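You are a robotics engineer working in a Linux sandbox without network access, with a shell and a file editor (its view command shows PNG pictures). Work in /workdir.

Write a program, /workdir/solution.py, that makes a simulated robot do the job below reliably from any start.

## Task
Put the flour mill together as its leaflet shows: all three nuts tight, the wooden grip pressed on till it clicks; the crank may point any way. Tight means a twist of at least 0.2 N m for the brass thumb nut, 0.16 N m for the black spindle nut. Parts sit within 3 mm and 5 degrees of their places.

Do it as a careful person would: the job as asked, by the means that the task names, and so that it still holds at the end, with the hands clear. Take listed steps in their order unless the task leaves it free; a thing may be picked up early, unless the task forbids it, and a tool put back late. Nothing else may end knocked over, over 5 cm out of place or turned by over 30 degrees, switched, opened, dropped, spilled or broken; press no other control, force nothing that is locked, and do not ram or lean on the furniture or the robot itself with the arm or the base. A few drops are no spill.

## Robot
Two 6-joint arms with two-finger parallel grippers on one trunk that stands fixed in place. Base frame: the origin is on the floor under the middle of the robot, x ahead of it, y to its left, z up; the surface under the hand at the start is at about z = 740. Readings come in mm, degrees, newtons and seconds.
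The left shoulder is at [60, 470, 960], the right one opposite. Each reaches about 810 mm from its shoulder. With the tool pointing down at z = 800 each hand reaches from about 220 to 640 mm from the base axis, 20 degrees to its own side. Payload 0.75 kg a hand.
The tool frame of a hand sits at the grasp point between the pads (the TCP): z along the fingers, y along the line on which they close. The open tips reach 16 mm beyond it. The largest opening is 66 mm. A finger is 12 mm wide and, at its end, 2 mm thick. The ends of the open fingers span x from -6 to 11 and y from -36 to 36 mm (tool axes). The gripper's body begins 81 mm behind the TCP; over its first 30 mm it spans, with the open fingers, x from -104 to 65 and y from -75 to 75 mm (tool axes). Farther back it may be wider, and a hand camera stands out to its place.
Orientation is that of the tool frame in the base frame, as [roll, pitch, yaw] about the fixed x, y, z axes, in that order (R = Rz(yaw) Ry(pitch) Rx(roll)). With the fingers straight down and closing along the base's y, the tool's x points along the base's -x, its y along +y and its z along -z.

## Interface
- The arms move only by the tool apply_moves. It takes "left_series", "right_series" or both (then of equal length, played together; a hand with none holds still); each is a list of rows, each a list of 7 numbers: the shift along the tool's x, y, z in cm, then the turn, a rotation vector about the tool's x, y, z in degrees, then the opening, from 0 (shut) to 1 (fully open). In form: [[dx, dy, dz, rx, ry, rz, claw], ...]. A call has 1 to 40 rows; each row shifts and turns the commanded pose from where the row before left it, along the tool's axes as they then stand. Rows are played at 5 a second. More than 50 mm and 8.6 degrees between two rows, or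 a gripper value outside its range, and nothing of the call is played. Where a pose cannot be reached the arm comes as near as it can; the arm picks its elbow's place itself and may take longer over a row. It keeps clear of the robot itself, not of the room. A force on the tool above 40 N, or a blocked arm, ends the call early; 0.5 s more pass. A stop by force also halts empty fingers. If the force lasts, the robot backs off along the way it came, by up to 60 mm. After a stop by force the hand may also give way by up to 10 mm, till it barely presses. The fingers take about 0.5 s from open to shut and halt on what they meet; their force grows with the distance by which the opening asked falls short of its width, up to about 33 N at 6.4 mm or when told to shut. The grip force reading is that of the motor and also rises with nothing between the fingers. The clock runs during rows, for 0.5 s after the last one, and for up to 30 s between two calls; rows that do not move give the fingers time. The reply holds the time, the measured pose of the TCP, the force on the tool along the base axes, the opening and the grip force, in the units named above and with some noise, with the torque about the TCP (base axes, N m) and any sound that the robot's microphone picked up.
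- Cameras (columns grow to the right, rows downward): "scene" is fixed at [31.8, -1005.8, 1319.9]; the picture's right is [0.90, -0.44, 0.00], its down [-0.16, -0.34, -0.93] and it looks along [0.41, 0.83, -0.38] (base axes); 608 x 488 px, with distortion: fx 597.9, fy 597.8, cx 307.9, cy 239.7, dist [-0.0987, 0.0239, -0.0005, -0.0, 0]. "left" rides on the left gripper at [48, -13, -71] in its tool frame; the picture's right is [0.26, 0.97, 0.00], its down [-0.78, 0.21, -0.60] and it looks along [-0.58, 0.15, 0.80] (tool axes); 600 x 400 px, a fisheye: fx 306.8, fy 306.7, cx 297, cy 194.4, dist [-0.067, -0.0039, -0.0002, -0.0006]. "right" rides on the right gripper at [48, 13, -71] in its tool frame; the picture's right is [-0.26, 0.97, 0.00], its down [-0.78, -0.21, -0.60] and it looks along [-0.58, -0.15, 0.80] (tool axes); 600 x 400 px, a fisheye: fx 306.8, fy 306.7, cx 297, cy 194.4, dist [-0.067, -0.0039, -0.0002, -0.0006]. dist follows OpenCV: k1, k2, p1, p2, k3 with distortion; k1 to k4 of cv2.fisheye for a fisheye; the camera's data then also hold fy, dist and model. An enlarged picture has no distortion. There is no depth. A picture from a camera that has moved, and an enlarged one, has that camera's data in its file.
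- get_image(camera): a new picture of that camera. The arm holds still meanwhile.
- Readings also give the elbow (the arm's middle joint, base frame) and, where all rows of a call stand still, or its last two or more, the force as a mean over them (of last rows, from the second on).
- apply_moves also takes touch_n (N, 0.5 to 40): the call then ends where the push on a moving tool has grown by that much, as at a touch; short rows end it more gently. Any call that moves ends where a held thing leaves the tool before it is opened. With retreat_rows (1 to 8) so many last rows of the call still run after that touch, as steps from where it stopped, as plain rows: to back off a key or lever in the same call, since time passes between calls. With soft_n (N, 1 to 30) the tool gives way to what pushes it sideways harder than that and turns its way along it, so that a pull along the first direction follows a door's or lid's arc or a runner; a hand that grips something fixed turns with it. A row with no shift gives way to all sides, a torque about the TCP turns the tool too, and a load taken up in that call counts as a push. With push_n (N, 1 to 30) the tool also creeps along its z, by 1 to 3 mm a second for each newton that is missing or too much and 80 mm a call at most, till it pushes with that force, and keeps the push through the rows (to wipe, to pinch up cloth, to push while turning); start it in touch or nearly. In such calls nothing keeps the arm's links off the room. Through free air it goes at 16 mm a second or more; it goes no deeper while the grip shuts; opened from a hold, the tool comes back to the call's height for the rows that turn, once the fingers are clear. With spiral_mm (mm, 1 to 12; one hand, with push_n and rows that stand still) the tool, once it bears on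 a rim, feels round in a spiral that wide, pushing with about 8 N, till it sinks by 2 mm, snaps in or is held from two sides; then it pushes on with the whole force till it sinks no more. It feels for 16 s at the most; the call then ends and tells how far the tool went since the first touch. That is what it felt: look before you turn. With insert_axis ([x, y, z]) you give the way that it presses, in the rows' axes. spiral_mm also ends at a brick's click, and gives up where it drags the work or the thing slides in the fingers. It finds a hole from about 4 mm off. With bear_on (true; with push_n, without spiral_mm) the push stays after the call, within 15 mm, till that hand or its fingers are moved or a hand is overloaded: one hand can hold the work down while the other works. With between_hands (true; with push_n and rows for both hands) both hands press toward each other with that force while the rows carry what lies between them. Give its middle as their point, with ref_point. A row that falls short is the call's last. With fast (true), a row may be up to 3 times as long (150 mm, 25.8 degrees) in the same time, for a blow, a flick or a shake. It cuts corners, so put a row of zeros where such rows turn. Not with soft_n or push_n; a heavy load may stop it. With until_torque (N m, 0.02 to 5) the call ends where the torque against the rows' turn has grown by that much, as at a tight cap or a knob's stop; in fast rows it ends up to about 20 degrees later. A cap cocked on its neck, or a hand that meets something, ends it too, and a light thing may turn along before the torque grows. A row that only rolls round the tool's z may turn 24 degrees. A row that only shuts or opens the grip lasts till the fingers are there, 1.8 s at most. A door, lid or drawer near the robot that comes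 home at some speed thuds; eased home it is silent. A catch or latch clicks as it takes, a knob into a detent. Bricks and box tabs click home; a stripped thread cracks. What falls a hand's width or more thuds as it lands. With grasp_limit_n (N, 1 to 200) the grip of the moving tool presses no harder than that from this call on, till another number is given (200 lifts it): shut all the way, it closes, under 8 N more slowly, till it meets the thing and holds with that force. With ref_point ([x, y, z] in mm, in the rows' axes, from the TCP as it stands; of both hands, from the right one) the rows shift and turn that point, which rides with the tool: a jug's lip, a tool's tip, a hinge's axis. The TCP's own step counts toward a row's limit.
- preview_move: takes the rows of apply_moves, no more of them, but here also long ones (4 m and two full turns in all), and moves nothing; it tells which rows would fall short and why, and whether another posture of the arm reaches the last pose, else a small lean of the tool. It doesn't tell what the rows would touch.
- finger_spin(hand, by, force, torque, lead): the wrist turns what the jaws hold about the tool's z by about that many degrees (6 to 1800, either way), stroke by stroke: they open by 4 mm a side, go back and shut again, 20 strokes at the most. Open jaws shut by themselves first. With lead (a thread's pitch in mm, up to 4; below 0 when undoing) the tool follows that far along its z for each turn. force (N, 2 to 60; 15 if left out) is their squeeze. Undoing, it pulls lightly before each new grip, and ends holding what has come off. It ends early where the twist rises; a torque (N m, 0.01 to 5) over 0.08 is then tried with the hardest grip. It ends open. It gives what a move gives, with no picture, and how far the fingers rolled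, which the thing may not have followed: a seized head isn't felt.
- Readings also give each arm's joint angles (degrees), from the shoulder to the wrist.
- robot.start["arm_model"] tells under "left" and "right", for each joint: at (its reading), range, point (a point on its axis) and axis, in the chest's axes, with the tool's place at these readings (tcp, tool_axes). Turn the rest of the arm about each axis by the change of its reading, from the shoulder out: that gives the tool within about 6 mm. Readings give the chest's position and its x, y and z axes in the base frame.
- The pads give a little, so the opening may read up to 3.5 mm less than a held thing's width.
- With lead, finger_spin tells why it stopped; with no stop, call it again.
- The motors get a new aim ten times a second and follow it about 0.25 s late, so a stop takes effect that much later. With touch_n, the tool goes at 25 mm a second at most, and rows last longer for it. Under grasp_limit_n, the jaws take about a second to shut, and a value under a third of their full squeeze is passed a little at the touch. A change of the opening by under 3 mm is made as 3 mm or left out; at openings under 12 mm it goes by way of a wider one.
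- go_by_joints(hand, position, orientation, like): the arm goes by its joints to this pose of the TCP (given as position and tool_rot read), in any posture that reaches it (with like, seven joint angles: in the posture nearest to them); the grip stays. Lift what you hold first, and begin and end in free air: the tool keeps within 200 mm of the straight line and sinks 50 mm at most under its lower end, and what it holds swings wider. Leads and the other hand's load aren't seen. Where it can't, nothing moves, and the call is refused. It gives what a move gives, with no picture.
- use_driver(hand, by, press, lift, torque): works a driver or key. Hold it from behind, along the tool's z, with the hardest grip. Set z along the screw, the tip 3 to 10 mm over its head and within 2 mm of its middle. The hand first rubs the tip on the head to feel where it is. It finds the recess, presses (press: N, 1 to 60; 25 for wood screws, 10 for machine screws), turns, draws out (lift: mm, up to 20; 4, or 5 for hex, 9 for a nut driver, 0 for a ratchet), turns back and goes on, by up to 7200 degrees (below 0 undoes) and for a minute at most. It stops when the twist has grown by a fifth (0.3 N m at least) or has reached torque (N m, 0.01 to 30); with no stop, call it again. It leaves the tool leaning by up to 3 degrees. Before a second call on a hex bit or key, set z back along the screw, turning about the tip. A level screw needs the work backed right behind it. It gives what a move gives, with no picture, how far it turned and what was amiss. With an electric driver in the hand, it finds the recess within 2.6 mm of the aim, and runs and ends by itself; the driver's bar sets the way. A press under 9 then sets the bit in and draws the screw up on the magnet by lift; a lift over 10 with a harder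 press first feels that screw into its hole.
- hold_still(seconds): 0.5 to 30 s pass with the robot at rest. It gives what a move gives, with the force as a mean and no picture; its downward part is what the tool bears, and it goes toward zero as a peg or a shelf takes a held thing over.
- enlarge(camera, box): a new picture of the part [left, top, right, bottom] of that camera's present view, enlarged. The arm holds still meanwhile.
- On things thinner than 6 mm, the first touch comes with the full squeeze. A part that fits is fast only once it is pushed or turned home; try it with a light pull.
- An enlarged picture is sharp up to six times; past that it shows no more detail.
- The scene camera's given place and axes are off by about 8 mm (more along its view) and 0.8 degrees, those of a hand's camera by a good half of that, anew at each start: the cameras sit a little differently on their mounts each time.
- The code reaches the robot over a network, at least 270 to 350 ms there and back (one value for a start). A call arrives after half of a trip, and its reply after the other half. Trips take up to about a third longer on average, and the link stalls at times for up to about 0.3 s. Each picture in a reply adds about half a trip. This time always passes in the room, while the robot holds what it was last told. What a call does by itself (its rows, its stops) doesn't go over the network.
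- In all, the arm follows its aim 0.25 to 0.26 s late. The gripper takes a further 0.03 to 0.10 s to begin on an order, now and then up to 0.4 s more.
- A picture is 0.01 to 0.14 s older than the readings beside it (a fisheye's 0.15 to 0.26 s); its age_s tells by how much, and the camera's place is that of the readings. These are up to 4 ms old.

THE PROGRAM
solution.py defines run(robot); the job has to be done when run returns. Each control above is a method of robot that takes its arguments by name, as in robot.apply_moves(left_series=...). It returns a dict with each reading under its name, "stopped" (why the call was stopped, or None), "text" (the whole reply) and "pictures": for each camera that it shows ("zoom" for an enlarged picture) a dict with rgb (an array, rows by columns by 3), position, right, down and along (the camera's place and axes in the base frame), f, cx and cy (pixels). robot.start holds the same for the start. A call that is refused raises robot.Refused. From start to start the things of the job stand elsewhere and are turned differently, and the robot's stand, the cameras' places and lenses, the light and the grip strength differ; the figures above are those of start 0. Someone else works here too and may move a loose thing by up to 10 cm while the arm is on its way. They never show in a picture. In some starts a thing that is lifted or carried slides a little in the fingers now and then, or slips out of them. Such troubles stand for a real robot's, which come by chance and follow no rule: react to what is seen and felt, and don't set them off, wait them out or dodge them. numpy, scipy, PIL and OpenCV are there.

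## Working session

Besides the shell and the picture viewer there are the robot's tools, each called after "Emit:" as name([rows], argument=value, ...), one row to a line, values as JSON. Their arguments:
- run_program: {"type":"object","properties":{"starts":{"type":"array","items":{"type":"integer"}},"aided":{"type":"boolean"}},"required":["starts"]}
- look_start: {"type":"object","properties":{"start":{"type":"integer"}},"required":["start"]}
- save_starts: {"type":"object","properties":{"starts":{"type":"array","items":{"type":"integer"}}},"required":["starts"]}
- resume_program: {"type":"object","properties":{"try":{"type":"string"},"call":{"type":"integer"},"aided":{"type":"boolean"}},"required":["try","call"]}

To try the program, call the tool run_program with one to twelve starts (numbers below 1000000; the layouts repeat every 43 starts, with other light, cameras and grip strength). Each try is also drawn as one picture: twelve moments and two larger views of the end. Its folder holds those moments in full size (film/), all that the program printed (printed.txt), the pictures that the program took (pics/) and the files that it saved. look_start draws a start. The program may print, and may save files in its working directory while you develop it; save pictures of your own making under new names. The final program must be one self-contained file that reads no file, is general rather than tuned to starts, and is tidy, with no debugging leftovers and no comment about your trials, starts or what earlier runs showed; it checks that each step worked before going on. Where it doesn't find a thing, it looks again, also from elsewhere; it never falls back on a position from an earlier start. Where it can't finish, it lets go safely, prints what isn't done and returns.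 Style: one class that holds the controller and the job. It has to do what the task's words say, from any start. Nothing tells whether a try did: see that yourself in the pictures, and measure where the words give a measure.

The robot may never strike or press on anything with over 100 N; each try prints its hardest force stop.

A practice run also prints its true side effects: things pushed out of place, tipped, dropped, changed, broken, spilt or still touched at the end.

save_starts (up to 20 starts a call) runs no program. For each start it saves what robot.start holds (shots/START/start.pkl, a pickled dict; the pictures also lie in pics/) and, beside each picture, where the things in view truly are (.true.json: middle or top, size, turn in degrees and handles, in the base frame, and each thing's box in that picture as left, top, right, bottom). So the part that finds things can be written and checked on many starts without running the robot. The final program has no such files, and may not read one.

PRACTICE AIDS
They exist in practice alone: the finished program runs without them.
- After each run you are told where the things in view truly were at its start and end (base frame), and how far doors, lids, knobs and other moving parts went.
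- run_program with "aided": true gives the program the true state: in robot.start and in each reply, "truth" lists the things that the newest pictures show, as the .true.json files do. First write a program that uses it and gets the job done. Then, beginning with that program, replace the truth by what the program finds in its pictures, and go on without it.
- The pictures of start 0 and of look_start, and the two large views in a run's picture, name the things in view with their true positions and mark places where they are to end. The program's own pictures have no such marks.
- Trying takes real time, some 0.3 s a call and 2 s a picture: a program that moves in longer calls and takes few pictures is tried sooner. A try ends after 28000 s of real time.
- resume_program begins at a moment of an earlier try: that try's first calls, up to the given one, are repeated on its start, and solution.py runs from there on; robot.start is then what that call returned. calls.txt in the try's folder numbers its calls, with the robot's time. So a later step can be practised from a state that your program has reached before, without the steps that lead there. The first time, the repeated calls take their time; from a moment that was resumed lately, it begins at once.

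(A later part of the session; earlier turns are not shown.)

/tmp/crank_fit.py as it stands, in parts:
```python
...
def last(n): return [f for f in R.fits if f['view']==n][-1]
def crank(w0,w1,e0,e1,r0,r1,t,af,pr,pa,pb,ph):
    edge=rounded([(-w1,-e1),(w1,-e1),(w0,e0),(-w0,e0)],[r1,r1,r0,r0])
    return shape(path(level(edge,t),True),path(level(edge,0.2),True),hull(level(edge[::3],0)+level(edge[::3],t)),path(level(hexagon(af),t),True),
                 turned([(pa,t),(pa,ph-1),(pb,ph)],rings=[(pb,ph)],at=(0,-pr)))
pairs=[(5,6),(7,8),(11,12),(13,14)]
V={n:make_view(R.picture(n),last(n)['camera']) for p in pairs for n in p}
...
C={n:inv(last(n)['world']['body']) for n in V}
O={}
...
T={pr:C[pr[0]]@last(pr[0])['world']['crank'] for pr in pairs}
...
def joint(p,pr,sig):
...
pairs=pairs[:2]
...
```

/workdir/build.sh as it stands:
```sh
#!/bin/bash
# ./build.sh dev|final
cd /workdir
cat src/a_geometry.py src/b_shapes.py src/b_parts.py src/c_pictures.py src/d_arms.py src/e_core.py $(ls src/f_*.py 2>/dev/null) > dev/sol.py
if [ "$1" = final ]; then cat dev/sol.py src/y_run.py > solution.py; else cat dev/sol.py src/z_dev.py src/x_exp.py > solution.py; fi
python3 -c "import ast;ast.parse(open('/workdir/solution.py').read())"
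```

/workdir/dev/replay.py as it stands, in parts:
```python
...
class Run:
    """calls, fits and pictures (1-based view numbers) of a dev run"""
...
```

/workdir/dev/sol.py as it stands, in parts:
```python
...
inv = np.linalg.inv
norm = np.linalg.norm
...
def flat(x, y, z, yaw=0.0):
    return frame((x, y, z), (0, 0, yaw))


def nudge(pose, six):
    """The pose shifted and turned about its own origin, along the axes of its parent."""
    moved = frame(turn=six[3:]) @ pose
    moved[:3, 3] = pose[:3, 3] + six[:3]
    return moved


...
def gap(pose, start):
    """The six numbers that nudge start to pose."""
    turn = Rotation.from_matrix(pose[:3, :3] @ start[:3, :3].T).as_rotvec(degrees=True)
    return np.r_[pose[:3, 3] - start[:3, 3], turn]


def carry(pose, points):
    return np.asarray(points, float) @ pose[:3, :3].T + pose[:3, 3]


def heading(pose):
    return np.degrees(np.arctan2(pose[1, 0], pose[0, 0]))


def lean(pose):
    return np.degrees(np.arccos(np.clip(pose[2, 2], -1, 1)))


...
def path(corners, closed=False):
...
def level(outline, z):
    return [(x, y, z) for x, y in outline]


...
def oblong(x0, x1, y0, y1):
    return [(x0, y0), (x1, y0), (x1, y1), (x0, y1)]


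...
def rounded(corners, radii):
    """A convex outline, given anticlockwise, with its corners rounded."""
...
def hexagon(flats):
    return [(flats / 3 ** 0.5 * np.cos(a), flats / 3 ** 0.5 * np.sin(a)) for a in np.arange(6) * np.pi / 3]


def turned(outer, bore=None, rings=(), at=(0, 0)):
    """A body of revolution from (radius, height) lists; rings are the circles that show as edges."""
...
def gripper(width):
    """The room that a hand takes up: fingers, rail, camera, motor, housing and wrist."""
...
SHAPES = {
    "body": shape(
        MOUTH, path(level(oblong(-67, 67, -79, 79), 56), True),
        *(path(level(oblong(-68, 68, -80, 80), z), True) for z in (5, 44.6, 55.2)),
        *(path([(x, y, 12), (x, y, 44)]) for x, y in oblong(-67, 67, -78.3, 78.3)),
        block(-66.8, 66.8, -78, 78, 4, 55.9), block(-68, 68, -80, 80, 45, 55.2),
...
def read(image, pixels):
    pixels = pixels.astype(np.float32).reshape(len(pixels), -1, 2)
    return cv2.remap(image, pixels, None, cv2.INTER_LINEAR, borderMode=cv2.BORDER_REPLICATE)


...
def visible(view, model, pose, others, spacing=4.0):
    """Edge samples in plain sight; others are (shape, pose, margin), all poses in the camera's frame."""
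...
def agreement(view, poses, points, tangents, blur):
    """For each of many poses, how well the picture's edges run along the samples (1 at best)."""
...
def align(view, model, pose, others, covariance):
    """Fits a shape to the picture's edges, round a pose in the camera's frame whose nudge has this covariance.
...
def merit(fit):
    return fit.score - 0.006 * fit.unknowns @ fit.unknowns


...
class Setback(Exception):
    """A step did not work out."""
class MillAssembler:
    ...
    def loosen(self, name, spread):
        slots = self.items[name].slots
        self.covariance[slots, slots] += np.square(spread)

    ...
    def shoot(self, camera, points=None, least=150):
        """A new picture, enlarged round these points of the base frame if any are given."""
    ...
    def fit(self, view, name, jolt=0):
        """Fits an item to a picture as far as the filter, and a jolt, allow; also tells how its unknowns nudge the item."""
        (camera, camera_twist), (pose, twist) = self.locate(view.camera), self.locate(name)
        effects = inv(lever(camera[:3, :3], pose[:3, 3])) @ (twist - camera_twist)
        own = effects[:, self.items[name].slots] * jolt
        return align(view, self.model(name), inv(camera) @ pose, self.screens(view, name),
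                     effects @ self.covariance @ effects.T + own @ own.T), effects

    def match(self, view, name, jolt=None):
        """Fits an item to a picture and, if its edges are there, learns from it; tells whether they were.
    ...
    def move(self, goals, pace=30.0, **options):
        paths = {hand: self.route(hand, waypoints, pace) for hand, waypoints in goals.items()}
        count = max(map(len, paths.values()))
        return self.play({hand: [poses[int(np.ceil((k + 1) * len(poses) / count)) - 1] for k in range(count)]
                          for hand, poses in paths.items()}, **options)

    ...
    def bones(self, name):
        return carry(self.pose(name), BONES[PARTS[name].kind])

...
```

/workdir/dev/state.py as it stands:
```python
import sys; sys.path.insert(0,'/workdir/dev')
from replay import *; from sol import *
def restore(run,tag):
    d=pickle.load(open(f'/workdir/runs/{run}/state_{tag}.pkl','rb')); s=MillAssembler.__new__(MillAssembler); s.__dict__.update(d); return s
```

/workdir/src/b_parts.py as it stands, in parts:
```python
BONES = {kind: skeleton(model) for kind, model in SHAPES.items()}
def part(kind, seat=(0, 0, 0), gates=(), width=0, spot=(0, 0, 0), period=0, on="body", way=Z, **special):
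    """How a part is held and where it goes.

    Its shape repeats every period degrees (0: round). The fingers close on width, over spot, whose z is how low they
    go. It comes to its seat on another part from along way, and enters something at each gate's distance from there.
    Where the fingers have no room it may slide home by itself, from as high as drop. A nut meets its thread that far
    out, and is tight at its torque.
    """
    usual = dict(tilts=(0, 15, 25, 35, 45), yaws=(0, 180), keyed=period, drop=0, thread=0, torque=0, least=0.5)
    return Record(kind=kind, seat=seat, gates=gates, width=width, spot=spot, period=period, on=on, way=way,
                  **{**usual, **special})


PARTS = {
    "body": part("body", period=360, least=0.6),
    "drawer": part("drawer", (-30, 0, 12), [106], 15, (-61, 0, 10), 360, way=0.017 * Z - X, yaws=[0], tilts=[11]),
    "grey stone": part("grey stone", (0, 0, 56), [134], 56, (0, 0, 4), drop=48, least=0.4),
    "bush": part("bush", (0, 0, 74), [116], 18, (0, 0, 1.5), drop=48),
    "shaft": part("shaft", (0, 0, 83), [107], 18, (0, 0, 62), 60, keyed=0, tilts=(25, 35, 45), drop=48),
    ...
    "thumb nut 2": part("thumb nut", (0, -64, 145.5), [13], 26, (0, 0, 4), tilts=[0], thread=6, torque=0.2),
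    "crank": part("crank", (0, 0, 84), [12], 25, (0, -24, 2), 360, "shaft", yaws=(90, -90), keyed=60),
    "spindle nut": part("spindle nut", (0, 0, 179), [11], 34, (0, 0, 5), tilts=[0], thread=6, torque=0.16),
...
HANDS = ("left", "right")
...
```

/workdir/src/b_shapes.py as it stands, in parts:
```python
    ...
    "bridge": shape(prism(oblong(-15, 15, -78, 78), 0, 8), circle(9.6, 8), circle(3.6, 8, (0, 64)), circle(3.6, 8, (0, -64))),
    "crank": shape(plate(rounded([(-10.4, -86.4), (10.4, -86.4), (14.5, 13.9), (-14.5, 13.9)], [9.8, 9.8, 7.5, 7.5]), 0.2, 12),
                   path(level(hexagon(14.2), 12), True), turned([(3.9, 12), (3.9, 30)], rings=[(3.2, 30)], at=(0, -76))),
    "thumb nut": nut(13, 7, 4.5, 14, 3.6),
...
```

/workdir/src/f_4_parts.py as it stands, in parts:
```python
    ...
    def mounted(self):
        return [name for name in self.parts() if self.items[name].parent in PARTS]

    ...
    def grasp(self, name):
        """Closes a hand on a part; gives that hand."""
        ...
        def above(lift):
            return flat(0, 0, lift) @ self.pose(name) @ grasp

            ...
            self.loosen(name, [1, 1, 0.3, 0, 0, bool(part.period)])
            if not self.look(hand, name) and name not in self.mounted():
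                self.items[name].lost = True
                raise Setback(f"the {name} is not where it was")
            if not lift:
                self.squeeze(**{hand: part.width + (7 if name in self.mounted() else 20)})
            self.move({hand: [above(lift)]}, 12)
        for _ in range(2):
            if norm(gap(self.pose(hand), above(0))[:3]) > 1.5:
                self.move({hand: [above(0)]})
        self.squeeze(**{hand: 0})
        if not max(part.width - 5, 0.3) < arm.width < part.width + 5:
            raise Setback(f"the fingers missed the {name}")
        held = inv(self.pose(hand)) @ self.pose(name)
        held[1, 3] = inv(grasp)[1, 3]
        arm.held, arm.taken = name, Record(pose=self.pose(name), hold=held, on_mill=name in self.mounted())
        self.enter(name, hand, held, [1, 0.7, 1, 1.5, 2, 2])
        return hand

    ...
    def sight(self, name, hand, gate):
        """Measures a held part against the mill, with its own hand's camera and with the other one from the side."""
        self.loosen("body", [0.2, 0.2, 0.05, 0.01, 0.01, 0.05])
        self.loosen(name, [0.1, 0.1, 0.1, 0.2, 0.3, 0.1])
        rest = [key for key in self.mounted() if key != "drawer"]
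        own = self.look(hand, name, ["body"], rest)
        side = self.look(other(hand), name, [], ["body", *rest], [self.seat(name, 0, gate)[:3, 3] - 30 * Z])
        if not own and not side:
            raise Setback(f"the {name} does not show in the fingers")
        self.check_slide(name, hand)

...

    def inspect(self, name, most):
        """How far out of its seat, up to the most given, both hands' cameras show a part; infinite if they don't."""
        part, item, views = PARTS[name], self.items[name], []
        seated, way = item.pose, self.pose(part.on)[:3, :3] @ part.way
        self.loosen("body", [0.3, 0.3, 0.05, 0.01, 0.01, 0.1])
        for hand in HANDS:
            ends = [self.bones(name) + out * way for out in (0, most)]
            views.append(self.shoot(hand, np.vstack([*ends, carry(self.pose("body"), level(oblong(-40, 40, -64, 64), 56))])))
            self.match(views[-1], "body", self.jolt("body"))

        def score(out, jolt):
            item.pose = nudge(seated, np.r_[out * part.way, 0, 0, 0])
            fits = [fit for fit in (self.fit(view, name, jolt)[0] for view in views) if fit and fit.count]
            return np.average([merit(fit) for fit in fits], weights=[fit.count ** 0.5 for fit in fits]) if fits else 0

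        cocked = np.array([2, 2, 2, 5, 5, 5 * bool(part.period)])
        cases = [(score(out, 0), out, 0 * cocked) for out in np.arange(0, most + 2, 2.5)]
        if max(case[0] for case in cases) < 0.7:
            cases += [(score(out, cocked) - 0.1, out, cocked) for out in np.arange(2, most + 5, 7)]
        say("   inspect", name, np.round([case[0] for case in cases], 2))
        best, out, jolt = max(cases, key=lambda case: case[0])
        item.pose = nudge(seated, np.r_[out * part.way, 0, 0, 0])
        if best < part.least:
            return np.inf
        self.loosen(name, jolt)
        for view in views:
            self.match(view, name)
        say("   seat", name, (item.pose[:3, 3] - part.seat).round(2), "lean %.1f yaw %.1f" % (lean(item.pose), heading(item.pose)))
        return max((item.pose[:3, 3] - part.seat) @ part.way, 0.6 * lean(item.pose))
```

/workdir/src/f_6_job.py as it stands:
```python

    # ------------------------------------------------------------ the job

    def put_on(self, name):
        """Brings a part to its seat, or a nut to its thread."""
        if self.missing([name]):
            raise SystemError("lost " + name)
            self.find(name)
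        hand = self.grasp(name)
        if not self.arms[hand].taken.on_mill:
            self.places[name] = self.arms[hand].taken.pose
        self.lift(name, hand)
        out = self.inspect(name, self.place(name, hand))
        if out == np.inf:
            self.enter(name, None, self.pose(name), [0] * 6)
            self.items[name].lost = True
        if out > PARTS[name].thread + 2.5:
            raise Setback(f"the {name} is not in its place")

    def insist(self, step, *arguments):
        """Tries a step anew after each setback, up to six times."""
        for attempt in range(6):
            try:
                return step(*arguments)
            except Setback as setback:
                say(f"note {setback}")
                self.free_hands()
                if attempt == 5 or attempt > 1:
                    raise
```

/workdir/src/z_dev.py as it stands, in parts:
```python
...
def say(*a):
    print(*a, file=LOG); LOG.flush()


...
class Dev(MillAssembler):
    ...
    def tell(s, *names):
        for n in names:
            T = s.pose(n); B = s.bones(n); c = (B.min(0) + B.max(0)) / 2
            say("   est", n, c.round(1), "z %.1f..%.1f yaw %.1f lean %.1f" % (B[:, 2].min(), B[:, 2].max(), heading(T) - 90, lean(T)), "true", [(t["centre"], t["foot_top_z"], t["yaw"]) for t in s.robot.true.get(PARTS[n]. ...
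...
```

View /tmp/m.png

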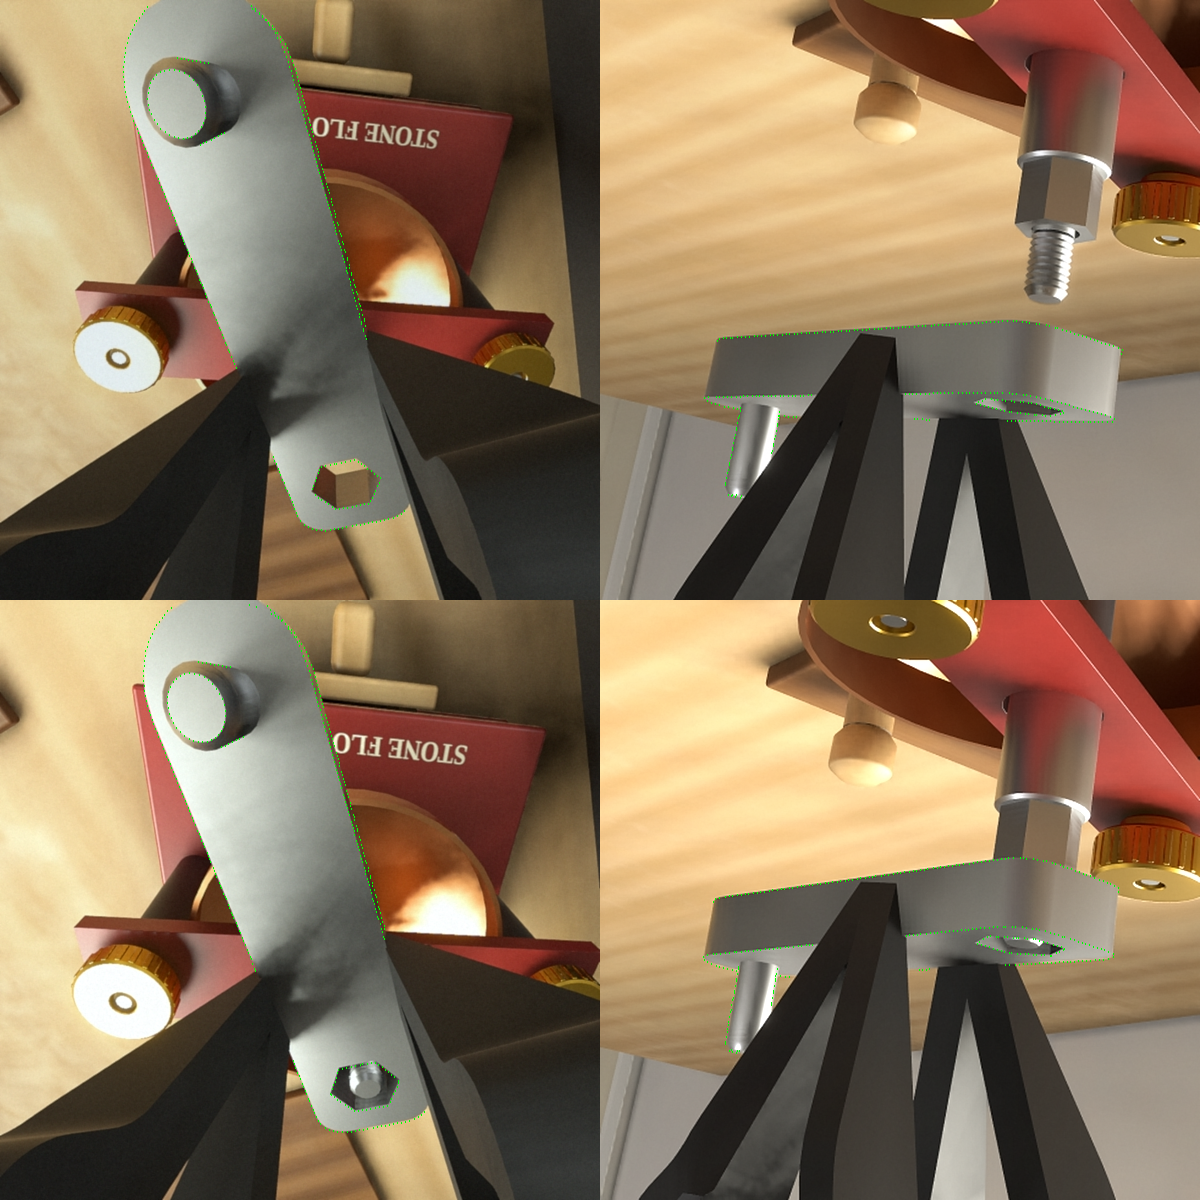

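```bash
cd /workdir && cat > /tmp/crank2.py <<'EOF'
exec(open('/tmp/crank_fit.py').read().split("pairs=pairs[:2]")[0])
old=dict(p)
p=dict(w0=14.1,w1=11.0,e0=14,e1=87,r0=6.7,r1=10.6,t=12,af=14.2,pr=76,pa=4,pb=3.0,ph=30)
for pr in pairs:
    for sig in (1.5,1,.5,.3,.2): joint(p,pr,sig)
for w1,w0 in ((10.4,14.5),(10.7,14.1),(11,14),(11.2,14.1),(11,14.3)):
    q=dict(p,w1=w1,w0=w0,r1=w1-.4); out=[]
    for pr in pairs[:3]:
        n=pr[0]; f=align(V[n],crank(**q),inv(C[n])@T[pr],O[n],np.diag([1,1,1,3,3,3.])**2)
        out.append((round(f.score,2),gap(C[n]@f.pose,T[pr]).round(1)))
    print(w1,w0,*out)
# shaft yaw
for n in (6,8,12,14):
    f=last(n); w=f['world']; v=V[n]
    oth=[(SHAPES[PARTS[k].kind],w[k],-.3) for k in w if k in PARTS and k!='shaft']+[(gripper(22),w['right'],1)]
    sc=[]
    for yaw in range(-30,30,5):
        P0=w['shaft']@flat(0,0,0,yaw); P,G=visible(v,SHAPES['shaft'],P0,oth); sc.append(agreement(v,[P0],P,G,2)[0])
    Rm=np.kron(np.eye(2),w['shaft'][:3,:3])
    ft=align(v,SHAPES['shaft'],w['shaft'],oth,Rm@np.diag([.3,.3,.3,.1,.1,15])**2@Rm.T)
    print(n,np.round(sc,2),round(ft.score,2),heading(inv(w['shaft'])@ft.pose))
EOF
timeout 500 python3 /tmp/crank2.py
```

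```text
10.4 14.5 (np.float32(0.84), array([-0.5, -0.1,  0.5, -1.4,  0.7,  0.1])) (np.float32(0.83), array([-0.6, -0.1,  0.4, -1.6,  0.9,  0.1])) (np.float32(0.85), array([-0.8, -0.3, -0. , -1.7,  1.4, -0.1]))
10.7 14.1 (np.float32(0.86), array([-0.5, -0.2,  0.6, -0.7,  1.3, -0.3])) (np.float32(0.83), array([-0.5, -0.2,  0.4, -0.7,  1.3, -0.3])) (np.float32(0.86), array([-0.6, -0.3, -0.1, -0.8,  1.5, -0.3]))
11 14 (np.float32(0.88), array([-0.2, -0.1,  0.3, -0.1,  0.5, -0.2])) (np.float32(0.87), array([-0.2, -0.1,  0.1, -0.1,  0.5, -0.1])) (np.float32(0.89), array([-0.2, -0.3, -0.4, -0.2,  0.7, -0.2]))
11.2 14.1 (np.float32(0.88), array([ 0. , -0. ,  0. ,  0.2,  0. , -0.1])) (np.float32(0.86), array([ 0. , -0. , -0.1,  0.1,  0. , -0. ])) (np.float32(0.88), array([-0. , -0.2, -0.7,  0.1,  0.3, -0.1]))
11 14.3 (np.float32(0.88), array([-0.2, -0. ,  0.1, -0. ,  0.4, -0.1])) (np.float32(0.88), array([-0.1, -0. , -0. , -0.1,  0.3, -0.1])) (np.float32(0.89), array([-0.2, -0.2, -0.6, -0.1,  0.6, -0.1]))
6 [0.71 0.72 0.65 0.58 0.56 0.56 0.53 0.52 0.48 0.42 0.48 0.57] 0.76 -24.8812086711946
8 [0.75 0.83 0.73 0.63 0.61 0.62 0.61 0.59 0.56 0.48 0.52 0.65] 0.82 -24.674819196901765
12 [0.68 0.74 0.71 0.6  0.58 0.56 0.57 0.53 0.49 0.43 0.48 0.58] 0.75 -24.160422145800034
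14 [0.7  0.76 0.71 0.6  0.57 0.57 0.55 0.54 0.51 0.44 0.49 0.59] 0.77 -24.05787418159908
```

```bash
cd /workdir && cat > /tmp/t.py <<'EOF'
import sys; sys.path.insert(0,'/workdir/dev')
from state import *
R=Run('034_start2'); prev=None
for k,(n,kw,r) in enumerate(R.calls):
    for t in r.get('truth',[]):
        if t['name']=='drive shaft' and t['yaw']!=prev: print(k,t['yaw']); prev=t['yaw']
EOF
python3 /tmp/t.py; grep -h "est shaft\|est beige" runs/02[6-9]_start2/log.txt | cut -c1-200
```

```text
0 -125.0
26 -124.0
55 -121.0
69 -120.0
102 -121.0
115 -120.0
129 -119.0
142 -118.0
169 -117.0
172 -115.0
216 -114.0
   est shaft [302.4  -0.5 869.9] z 821.9..918.0 yaw -158.5 lean 0.2 true [([304.0, -2.0, 870.0], [822.0, 918.0], -158.0)]
   est beige stone [302.1  -0.6 823.6] z 813.7..833.6 yaw -98.8 lean 0.2 true [([304.0, -2.0, 823.0], [813.0, 833.0], -99.0)]
```

```bash
cd /workdir && python3 - <<'EOF'
import re
p='src/b_shapes.py'; s=open(p).read()
s=s.replace('''rounded([(-10.4, -86.4), (10.4, -86.4), (14.5, 13.9), (-14.5, 13.9)], [9.8, 9.8, 7.5, 7.5]), 0.2, 12),
                   path(level(hexagon(14.2), 12), True), turned([(3.9, 12), (3.9, 30)], rings=[(3.2, 30)], at=(0, -76))),''',
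'''rounded([(-11.1, -87), (11.1, -87), (14.1, 14), (-14.1, 14)], [10.7, 10.7, 6.7, 6.7]), 0.2, 12),
                   path(level(hexagon(14.2), 12), True), turned([(4, 12), (4, 29), (3, 30)], rings=[(3, 30)], at=(0, -76))),''')
open(p,'w').write(s)
p='src/f_4_parts.py'; s=open(p).read()
old=s[s.index('    def inspect(self, name, most):'):]
new='''    def behold(self, points):
        """Both hands' pictures of some points on the mill."""
        views = []
        self.loosen("body", [0.3, 0.3, 0.05, 0.01, 0.01, 0.1])
        for hand in HANDS:
            views.append(self.shoot(hand, np.vstack([*points, carry(self.pose("body"), level(oblong(-40, 40, -64, 64), 56))])))
            self.match(views[-1], "body", self.jolt("body"))
        return views

    def judge(self, views, name, pose, jolt):
        """How well some pictures show a part within a jolt of a pose on its parent."""
        item = self.items[name]
        former, item.pose = item.pose, pose
        fits = [fit for fit in (self.fit(view, name, jolt)[0] for view in views) if fit and fit.count]
        item.pose = former
        return np.average([merit(fit) for fit in fits], weights=[fit.count ** 0.5 for fit in fits]) if fits else 0

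    def follow_turn(self, name):
        """Finds anew how a part stands that is free to turn on the spindle."""
        item, jolt = self.items[name], [0, 0, 0, 0, 0, 7]
        poses = [item.pose @ flat(0, 0, 0, turn) for turn in np.arange(0, PARTS[name].period, 20)]
        views = self.behold([carry(self.pose(item.parent) @ pose, BONES[name]) for pose in poses])
        item.pose = max(poses, key=lambda pose: self.judge(views, name, pose, jolt))
        self.loosen(name, jolt)
        for view in views:
            self.match(view, name)
        self.tell(name)

    def inspect(self, name, most):
        """How far out of its seat, up to the most given, both hands' cameras show a part; infinite if they don't."""
        part, item = PARTS[name], self.items[name]
        views = self.behold([self.bones(name) + out * self.pose(part.on)[:3, :3] @ part.way for out in (0, most)])

        def case(out, jolt):
            pose = nudge(item.pose, np.r_[out * part.way, 0, 0, 0])
            return Record(score=self.judge(views, name, pose, jolt) - 0.1 * any(jolt), pose=pose, jolt=jolt)

        cases = [case(out, [0] * 6) for out in np.arange(0, most + 2, 2.5)]
        if max(case.score for case in cases) < 0.7:
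            cases += [case(out, [2, 2, 2, 5, 5, 5 * bool(part.period)]) for out in np.arange(2, most + 5, 7)]
        say("   inspect", name, np.round([case.score for case in cases], 2))
        best = max(cases, key=lambda case: case.score)
        item.pose = best.pose
        if best.score < part.least:
            return np.inf
        self.loosen(name, best.jolt)
        for view in views:
            self.match(view, name)
        say("   seat", name, (item.pose[:3, 3] - part.seat).round(2), "lean %.1f yaw %.1f" % (lean(item.pose), heading(item.pose)))
        return max((item.pose[:3, 3] - part.seat) @ part.way, 0.6 * lean(item.pose))
'''
s=s.replace(old,new)
s=s.replace('''        self.loosen(name, [0.1, 0.1, 0.1, 0.2, 0.3, 0.1])
        rest =''','''        self.loosen(name, [0.1, 0.1, 0.1, 0.2, 0.3, 0.1])
        if PARTS[name].on != "body":
            self.loosen(PARTS[name].on, [0, 0, 0, 0, 0, 2])
        rest =''')
open(p,'w').write(s)
p='src/f_6_job.py'; s=open(p).read()
s=s.replace('''        hand = self.grasp(name)
''','''        if PARTS[name].on != "body":
            self.follow_turn(PARTS[name].on)
        hand = self.grasp(name)
''')
open(p,'w').write(s)
EOF
./build.sh dev
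```

```text
(no output)
```

Emit:
resume_program(try="033_start2", call=648, aided=true)

```text
start 2: the program ran to its end; ended at 1357 s after 91 calls; force stops 1, the hardest at 43 N; side effects: none; picture: runs/035_start2/film.png
truly, at the start (base frame, mm): red mill body middle [536.0, -5.0, 835.0], turned -95.0 degrees; flour drawer middle [500.0, -155.0, 767.0], turned -90.0 degrees; grey millstone middle [431.0, 208.0, 759.0], turned -96.0 degrees; brass bush middle [525.0, 328.0, 754.0], turned -96.0 degrees; drive shaft middle [643.0, 169.0, 798.0], turned -96.0 degrees; beige millstone middle [443.0, 317.0, 760.0], turned -96.0 degrees; wooden stone casing middle [540.0, 193.0, 771.0], turned -96.0 degrees; copper hopper middle [629.0, 298.0, 770.0], turned -96.0 degrees; black pillar middle [677.0, -180.0, 791.0], turned -90.0 degrees; black pillar middle [677.0, -280.0, 791.0], turned -90.0 degrees; red bridge bar middle [620.0, -230.0, 762.0], turned -90.0 degrees; mill crank middle [558.0, -278.0, 765.0], turned -90.0 degrees; brass thumb nut middle [500.0, -235.0, 757.0], turned -90.0 degrees; brass thumb nut middle [500.0, -305.0, 757.0], turned -90.0 degrees; black spindle nut middle [440.0, -235.0, 758.0], turned -90.0 degrees; wooden crank grip middle [440.0, -305.0, 770.0], turned -90.0 degrees
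truly, at the end (base frame, mm): red mill body middle [304.0, -3.0, 835.0], turned -29.0 degrees; flour drawer middle [288.0, -30.0, 768.0], turned -29.0 degrees; drive shaft middle [304.0, -3.0, 870.0], turned -114.0 degrees; wooden stone casing middle [304.0, -3.0, 816.0], turned -155.0 degrees; copper hopper middle [304.0, -3.0, 854.0], turned -165.0 degrees; black pillar middle [248.0, 28.0, 836.0], turned -48.0 degrees; black pillar middle [360.0, -33.0, 836.0], turned 33.0 degrees; red bridge bar middle [304.0, -3.0, 881.0], turned -29.0 degrees; mill crank middle [289.0, -37.0, 918.0], turned -114.0 degrees; brass thumb nut middle [248.0, 28.0, 892.0], turned -83.0 degrees; brass thumb nut middle [360.0, -33.0, 892.0], turned -137.0 degrees; black spindle nut middle [440.0, -235.0, 758.0], turned -90.0 degrees; wooden crank grip middle [440.0, -305.0, 770.0], turned -90.0 degrees; millstone board middle [542.0, 256.0, 752.0], turned -96.0 degrees; crank board middle [555.0, -230.0, 752.0], turned -90.0 degrees
Traceback (most recent call last):
  File "solution.py", line 1639, in run
    try: experiment(job)
         ~~~~~~~~~~^^^^^
  File "solution.py", line 1653, in experiment
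    s.insist(s.put_on, n)
    ~~~~~~~~^^^^^^^^^^^^^
  File "solution.py", line 1513, in insist
    return step(*arguments)
  File "solution.py", line 1507, in put_on
    raise Setback(f"the {name} is not in its place")
<run_path>.Setback: the crank is not in its place
```

```bash
cd /workdir && grep -v "hidden\|pillar\|thumb nut\|hopper\|bridge\|body " runs/035_start2/log.txt | sed -n 1,200p | cut -c1-180 | grep -v squeeze | sed -n 1,110p
```

```text
   v001 left  shaft         ok  0.70 n 141 u3.7 [ 0.1  0.2  0.2 -0.   0.1 -6.5] 0.1s
   v002 right shaft         ok  0.62 n 165 u4.3 [ 0.3 -0.1 -0.1  0.1  0.1  0.4] 0.1s
   est shaft [303.8  -2.3 870. ] z 822.0..918.1 yaw -125.0 lean 0.3 true [([304.0, -3.0, 870.0], [822.0, 918.0], -125.0)]
> grasp #2 t1209 crank
   plan crank right cost 2.4 tilt 0 swing 68 place 0.4 [0 0] 0.0s
   #3 right to [ 560. -263.  856.] err [-0.6 -1.1 -6.7 -0.8  0.5  0.4] F [ 0. -1.  3.] w 66.0
   #3 left  to [180. 161. 978.] err [-0.6  0.1 -4.7  0.7  0.2  0.2] F [-1. -0.  2.] w 66.0
   v003 right crank         ok  0.96 n 497 u2.1 [-4.  -1.3  1.2 -0.   0.1 -0.3] 0.3s
   #5 right to [ 557. -264.  807.] err [ 1.3  0.5  1.5 -0.1  0.1 -0. ] F [ 0. -0.  2.] w 66.0
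   v004 right crank         ok  0.98 n 511 u1.5 [ 0.2 -0.4 -0.3 -0.1 -0.1 -0.1] 0.3s
   #8 right to [ 557. -264.  769.] err [ 0.  -0.2  0.9 -0.  -0.2 -0.2] F [2. 1. 3.] w 45.1
   #10 right to [ 556. -265.  794.] err [-1.6 -0.4 -4.2 -0.3  0.7 -0.1] F [ 0.  0. -6.] w 22.0
   v005 right crank         ok  0.93 n 407 u0.6 [-0.3  0.   0.3 -0.2  0.1 -0. ] 0.3s
> place #11 t1229 crank right
   #13 right to [291. -21. 952.] err [-1.2  1.3  3.7  0.3 -0.6  0.1] F [1. 2. 2.] w 22.0
> pass_gate #13 t1236 crank right 12
   v007 right crank         ok  0.84 n 398 u0.4 [-0.   0.   0.   0.  -0.1  0. ] 0.1s
   v008 left  crank         ok  0.80 n 323 u2.9 [ 0.3  0.2  0.6  0.1 -0.   0.1] 0.2s
   v008 left  shaft         ok  0.77 n 193 u1.9 [ 0.  -0.1  0.2  0.  -0.   0.9] 0.1s
   #16 right to [291. -21. 940.] err [ 1.   0.5 -0.2 -0.3  0.  -0.1] F [0. 1. 2.] w 22.0
   v009 right crank         ok  0.83 n 388 u0.7 [-0.  -0.   0.  -0.1  0.  -0. ] 0.1s
   v010 left  crank         ok  0.82 n 321 u2.3 [ 0.   0.   0.4  0.1 -0.1  0. ] 0.1s
   v010 left  shaft         ok  0.75 n 195 u2.5 [-0.1  0.4 -0.1  0.   0.   0.4] 0.1s
   #19 right to [291. -21. 938.] err [-1.4  0.9 -1.5  0.1  0.6  0.1] F [ 5. 12. -0.] w 22.0
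   #20 right to [291. -21. 938.] err [ 1.1 -0.5 -0.3 -0.2 -0.1  0.1] F [ 5. 11. -1.] w 22.0
   #21 right to [291. -21. 938.] err [-0.4 -0.8  0.4  0.   0.  -0.4] F [ 6. 12. -0.] w 22.0
   #22 right to [291. -21. 938.] err [-0.6  0.4 -0.1  0.3 -0.3  0.5] F [-1. -4. -3.] w 22.0
   #23 right to [291. -21. 938.] err [-0.7  0.1  2.9  0.2 -0.   0. ] F [-3. -7. -2.] w 22.0
   miss [2.99 0.7 ] [-0.66  0.22  2.99  0.23 -0.05  0.01]
   #24 right to [291. -21. 928.] err [ 0.4  1.5  7.3  0.3 -0.3 -0.2] F [-1. -2. 10.] w 22.0 strain [-0.1  0.3  0.9  0.  -0.8 -0.2]
   v011 right crank         ok  0.83 n 405 u0.9 [-0. -0. -0. -0. -0. -0.] 0.1s
   gate 12 lag 11.5
   #26 right to [291. -21. 935.] err [-0.1  0.5  1.2 -0.1  0.  -0.2] F [ -4. -10.  -3.] w 22.0
   #27 right to [291. -21. 930.] err [ 0.   1.8  4.7  0.7 -0.4  0.2] F [1. 2. 6.] w 22.0 strain [-0.1  0.   0.   0.   0.   0.1]
   v012 right crank         ok  0.84 n 405 u1.2 [-0. -0.  0.  0. -0. -0.] 0.1s
   gate 12 lag 11.9
   #29 right to [291. -21. 947.] err [-0.7  1.  -0.8  0.1  0.2  0.2] F [-3. -6. -4.] w 22.0
   v013 right crank         ok  0.83 n 394 u0.7 [ 0.  -0.   0.   0.1 -0.1 -0. ] 0.1s
   v014 left  crank         ok  0.82 n 335 u2.5 [ 0.2  0.2  0.3  0.2 -0.1  0. ] 0.2s
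   v014 left  shaft         ok  0.78 n 198 u2.3 [-0.2  0.  -0.2 -0.   0.   0.2] 0.1s
   #32 right to [291. -21. 940.] err [-0.1  0.8 -2.  -0.2  0.1 -0.1] F [-1. -1.  1.] w 22.0
   v015 right crank         ok  0.85 n 387 u0.7 [-0.  -0.  -0.  -0.1  0.1 -0. ] 0.1s
   v016 left  crank         ok  0.81 n 337 u1.8 [ 0.   0.1  0.1  0.1 -0.1  0. ] 0.1s
   v016 left  shaft         ok  0.77 n 159 u1.8 [ 0.   0.3  0.   0.  -0.   0.1] 0.1s
   #35 right to [291. -21. 938.] err [ 0.   0.1 -2.3 -0.3  0.   0.5] F [ 4.  8. -2.] w 22.0
   miss [-2.35  0.2 ] [-0.16  0.12 -2.35 -0.25  0.01  0.45]
   #36 right to [291. -21. 928.] err [ 0.5 -0.2  1.7  0.  -0.1 -0.1] F [4. 8. 1.] w 22.0 strain [ 0.   0.   0.2  0.1 -0.2 -0.1]
   v017 right crank         ok  0.82 n 400 u0.4 [ 0. -0.  0. -0.  0. -0.] 0.1s
   gate 12 lag 5.4
   #38 right to [291. -21. 922.] err [-0.   0.7  1.7  0.5 -0.  -0.2] F [0. 1. 2.] w 22.0 strain [ 0.   0.3 -0.  -0.1  0.2 -0.2]
   out -0.12423439195068123
   #39 right to [291. -20. 923.] err [-0.3 -0.9 -0.5 -0.3  0.1  0. ] F [-4. -8. -2.] w 22.0
   #41 right to [291. -20. 972.] err [-0.7  0.   1.2 -0.  -0.  -0. ] F [-0. -0. -4.] w 29.0
   #43 right to [ 179. -166.  978.] err [-0.7 -0.3  6.9  1.1 -0.3 -0.5] F [2. 6. 2.] w 66.0
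> inspect #43 t1284 crank 4
   inspect crank [0.44 0.39 0.22 0.7 ]
   v018 left  crank         ok  0.82 n 240 u1.9 [-2.   2.5 -0.4  4.5 -3.1  1.2] 0.1s
   v019 right crank         ok  0.81 n 238 u4.0 [ 2.4 -2.7 -1.3 -0.5  0.1 -1.9] 0.1s
   seat crank [ 0.65 -0.01  0.42] lean 5.0 yaw -0.7
note the crank is not in its place
   v020 left  shaft         ok  0.54 n  61 u1.0 [-0.  -0.  -0.   0.  -0.   5.1] 0.1s
   v021 right shaft         REJ 0.32 n  47 u0.0 [-0.   0.   0.  -0.  -0.   0.1] 0.1s
   est shaft [304.1  -2.4 869.9] z 821.9..918.0 yaw -98.9 lean 0.3 true [([304.0, -3.0, 870.0], [822.0, 918.0], -125.0)]
> grasp #47 t1284 crank
   plan crank right cost 1.4 tilt 5 swing 19 place 0.7 [0 0] 0.1s
   #48 right to [ 301.  -26. 1006.] err [-0.4  3.3 -9.5 -1.2  0.5  0.2] F [ -4. -10.  -4.] w 66.0
   #48 left  to [180. 161. 978.] err [-0.7  0.3  2.2  0.3  0.1  0.1] F [ 0. -2. -3.] w 66.0
   v022 right crank         REJ 0.19 n 344 u2.6 [-2.2  0.7  0.3  0.   0.  -6.4] 0.2s
   #50 right to [301. -26. 956.] err [ 1.1  0.5  0.5  0.2 -0.1  0.4] F [ 5. 12.  1.] w 66.0
   v023 right crank         REJ 0.12 n 345 u2.8 [-1.8 -1.4  0.8  0.  -0.  -8. ] 0.3s
   #53 right to [301. -26. 922.] err [-0.4  2.3  9.2  1.  -0.3  0.1] F [ 0.  2. 15.] w 32.1
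   #54 right to [301. -26. 922.] err [-0.1  2.   9.2  1.  -0.4  0. ] F [-4. -6. 19.] w 32.3
   #55 right to [301. -26. 922.] err [ 0.1  2.1  9.1  1.1 -0.5 -0. ] F [-1. -1. 33.] w 32.3
   #56 apply_moves stopped in row 1 (right hand): the force on the tool passed its limit at 43 N (the readings are from after the stop); the commanded pose is now the measured one 
! Setback in grasp the fingers missed the crank
note the fingers missed the crank
   #57 right to [296. -24. 932.] err [-0.1  0.5  0.3  0.2 -0.  -0. ] F [3. 5. 2.] w 0.0
   #59 right to [296. -23. 972.] err [-0.6  0.5  3.2  0.3  0.  -0. ] F [ 0.  1. -4.] w 5.9
   v024 left  shaft         ok  0.58 n  56 u0.9 [-0.   0.   0.1  0.  -0.  -1.4] 0.1s
   v025 right shaft         REJ 0.38 n  38 u0.9 [ 0.   0.   0.  -0.   0.  -2.9] 0.1s
   est shaft [303.9  -2.4 869.9] z 821.9..917.9 yaw -100.4 lean 0.2 true [([304.0, -3.0, 870.0], [822.0, 918.0], -113.0)]
> grasp #62 t1311 crank
   plan crank right cost 1.3 tilt 5 swing 17 place 0.7 [0 0] 0.1s
   #63 right to [ 300.  -26. 1006.] err [-2.8  1.9 -1.4 -0.1  0.4  0.2] F [-4. -9. -4.] w 66.0
   #63 left  to [180. 161. 977.] err [-0.3 -0.  -5.   0.9  0.3  0.2] F [0. 0. 3.] w 66.0
   v026 right crank         ok  0.89 n 334 u3.2 [ -0.9  -0.1  -1.1   0.   -0.1 -11.5] 0.3s
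   #65 right to [294. -25. 956.] err [0.7 0.2 0.6 0.2 0.1 0.1] F [-2. -2.  2.] w 66.0
   v027 right crank         ok  0.86 n 502 u2.2 [ 0.5  0.5 -0.8 -0.1 -0.3 -0.2] 0.3s
   #68 right to [295. -24. 921.] err [ 0.6  0.9  2.9  0.5 -0.1  0. ] F [1. 0. 3.] w 31.9
   #69 right to [295. -24. 921.] err [-0.3 -0.7 -0.7 -0.1  0.3  0.1] F [ 0. -1.  2.] w 31.9
   #71 right to [294. -25. 949.] err [-1.1 -1.2 -4.  -0.6  0.4  0.1] F [ 1.  1. -5.] w 22.2
   v028 right crank         ok  0.84 n 423 u1.3 [-0.2  0.3  0.5  0.7  1.4  0.1] 0.3s
> place #72 t1328 crank right
   #74 right to [296. -25. 951.] err [-0.2  1.   3.3  0.4  0.1 -0.3] F [0. 0. 2.] w 22.2
> pass_gate #74 t1331 crank right 12
   v030 right crank         ok  0.83 n 406 u0.2 [ 0.  0.  0.  0. -0.  0.] 0.1s
   v030 right shaft         REJ -0.02 n  12 u0.3 [ 0.  0.  0. -0.  0. -0.] 0.0s
   v031 left  crank         ok  0.77 n 306 u5.0 [ 0.1  0.2  1.2  0.  -0.1  0.1] 0.2s
   v031 left  shaft         ok  0.73 n 208 u3.8 [ 0.2  0.5 -0.  -0.  -0.  -3.3] 0.1s
   #77 right to [294. -23. 939.] err [-0.5  0.6 -0.3  0.4 -0.1  0.3] F [0. 3. 2.] w 22.2
   v032 right crank         ok  0.82 n 399 u0.6 [ 0.  -0.  -0.1 -0.1  0.  -0. ] 0.1s
   v033 left  crank         ok  0.75 n 310 u1.9 [-0.2 -0.1  0.1  0.1 -0.1  0. ] 0.1s
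   v033 left  shaft         ok  0.72 n 202 u3.4 [ 0.1  0.5 -0.1  0.  -0.   0.5] 0.1s
   #80 right to [294. -23. 937.] err [-0.3  0.9 -1.4 -0.4  0.4 -0.1] F [ -5. -10.  -3.] w 22.2
   #81 right to [294. -23. 937.] err [ 0.3 -0.1 -0.5 -0.  -0.  -0.2] F [ 5. 10. -1.] w 22.2
   miss [-0.54  0.4 ] [ 0.37 -0.16 -0.54 -0.01 -0.01 -0.15]
   #82 right to [294. -23. 927.] err [ 0.6  0.4  1.5  0.3 -0.1  0.2] F [1. 1. 2.] w 22.0 strain [0.  0.2 0.  0.  0.1 0. ]
   v034 right crank         ok  0.78 n 418 u0.9 [-0. -0.  0.  0. -0. -0.] 0.1s
   gate 12 lag 5.7
   #84 right to [294. -23. 921.] err [-1.1  0.7  1.  -0.   0.2  0.1] F [ 1. -0.  4.] w 22.0 strain [ 0.   0.1  0.3  0.  -0.2  0.1]
```

```bash
cd /workdir && python3 - <<'EOF'
p='src/b_parts.py'; s=open(p).read()
s=s.replace('''    out, and is tight at its torque.
''','''    out, and is tight at its torque. A loose part may sag by some degrees.
''')
s=s.replace("drop=0, thread=0, torque=0, least=0.5)","drop=0, thread=0, torque=0, sag=0, least=0.5)")
s=s.replace('yaws=(90, -90), keyed=60),','yaws=(90, -90), keyed=60, sag=6),')
open(p,'w').write(s)
p='src/f_4_parts.py'; s=open(p).read()
s=s.replace("0.6 * lean(item.pose))","0.6 * (lean(item.pose) - part.sag))")
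s=s.replace("item, jolt = self.items[name], [0, 0, 0, 0, 0, 7]","item, jolt = self.items[name], np.r_[PARTS[name].sag * np.array([0.05, 0.05, 0.05, 0.6, 0.6]), 7]")
s=s.replace('''            if norm(gap(self.pose(hand), above(0))[:3]) > 1.5:
                self.move({hand: [above(0)]})
''','''            off = gap(self.pose(hand), above(0))
            if off[2] > 4 and self.reply[hand + "_wrist_force"][2] > 12:
                raise Setback(f"the fingers met something on their way to the {name}")
            if norm(off[:3]) > 1.5:
                self.move({hand: [above(0)]})
''')
open(p,'w').write(s)
p='src/f_6_job.py'; s=open(p).read()
s=s.replace('''        if PARTS[name].on != "body":
            self.follow_turn''','''        if PARTS[name].on != "body" and name not in self.mounted():
            self.follow_turn''')
open(p,'w').write(s)
EOF
./build.sh dev
```

```text
(no output)
```

Emit:
resume_program(try="033_start2", call=648, aided=true)

```text
start 2: the program ran to its end; ended at 1696 s after 270 calls; force stops 2, the hardest at 40 N; side effects: mill grip is still touched; picture: runs/036_start2/film.png
truly, at the start (base frame, mm): red mill body middle [536.0, -5.0, 835.0], turned -95.0 degrees; flour drawer middle [500.0, -155.0, 767.0], turned -90.0 degrees; grey millstone middle [431.0, 208.0, 759.0], turned -96.0 degrees; brass bush middle [525.0, 328.0, 754.0], turned -96.0 degrees; drive shaft middle [643.0, 169.0, 798.0], turned -96.0 degrees; beige millstone middle [443.0, 317.0, 760.0], turned -96.0 degrees; wooden stone casing middle [540.0, 193.0, 771.0], turned -96.0 degrees; copper hopper middle [629.0, 298.0, 770.0], turned -96.0 degrees; black pillar middle [677.0, -180.0, 791.0], turned -90.0 degrees; black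 pillar middle [677.0, -280.0, 791.0], turned -90.0 degrees; red bridge bar middle [620.0, -230.0, 762.0], turned -90.0 degrees; mill crank middle [558.0, -278.0, 765.0], turned -90.0 degrees; brass thumb nut middle [500.0, -235.0, 757.0], turned -90.0 degrees; brass thumb nut middle [500.0, -305.0, 757.0], turned -90.0 degrees; black spindle nut middle [440.0, -235.0, 758.0], turned -90.0 degrees; wooden crank grip middle [440.0, -305.0, 770.0], turned -90.0 degrees
truly, at the end (base frame, mm): red mill body middle [304.0, -3.0, 835.0], turned -29.0 degrees; flour drawer middle [288.0, -30.0, 768.0], turned -29.0 degrees; drive shaft middle [304.0, -3.0, 870.0], turned -124.0 degrees; wooden stone casing middle [304.0, -3.0, 816.0], turned -155.0 degrees; copper hopper middle [304.0, -3.0, 854.0], turned -165.0 degrees; black pillar middle [248.0, 28.0, 836.0], turned -48.0 degrees; black pillar middle [360.0, -34.0, 836.0], turned 33.0 degrees; red bridge bar middle [304.0, -3.0, 881.0], turned -29.0 degrees; mill crank middle [283.0, -34.0, 919.0], turned -125.0 degrees; brass thumb nut middle [248.0, 28.0, 892.0], turned -83.0 degrees; brass thumb nut middle [360.0, -34.0, 892.0], turned -137.0 degrees; black spindle nut middle [304.0, -3.0, 927.0], turned -63.0 degrees; wooden crank grip middle [260.0, -67.0, 944.0], turned -46.0 degrees; crank board middle [555.0, -230.0, 752.0], turned -90.0 degrees; millstone board middle [542.0, 256.0, 752.0], turned -96.0 degrees

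    ~~~~~~~~^^^^^^^^^^^^^
  File "solution.py", line 1516, in insist
    return step(*arguments)
  File "solution.py", line 1505, in put_on
    out = self.inspect(name, self.place(name, hand))
                             ~~~~~~~~~~^^^^^^^^^^^^
  File "solution.py", line 1620, in outer
    try: return inner(s, *a, **k)
                ~~~~~^^^^^^^^^^^^
  File "solution.py", line 1376, in place
    if name == "grip": self.yaw = yaw; self.checkpoint("on pin"); raise SystemError("stop")
                                                                  ^^^^^^^^^^^^^^^^^^^^^^^^^
SystemError: stop
```

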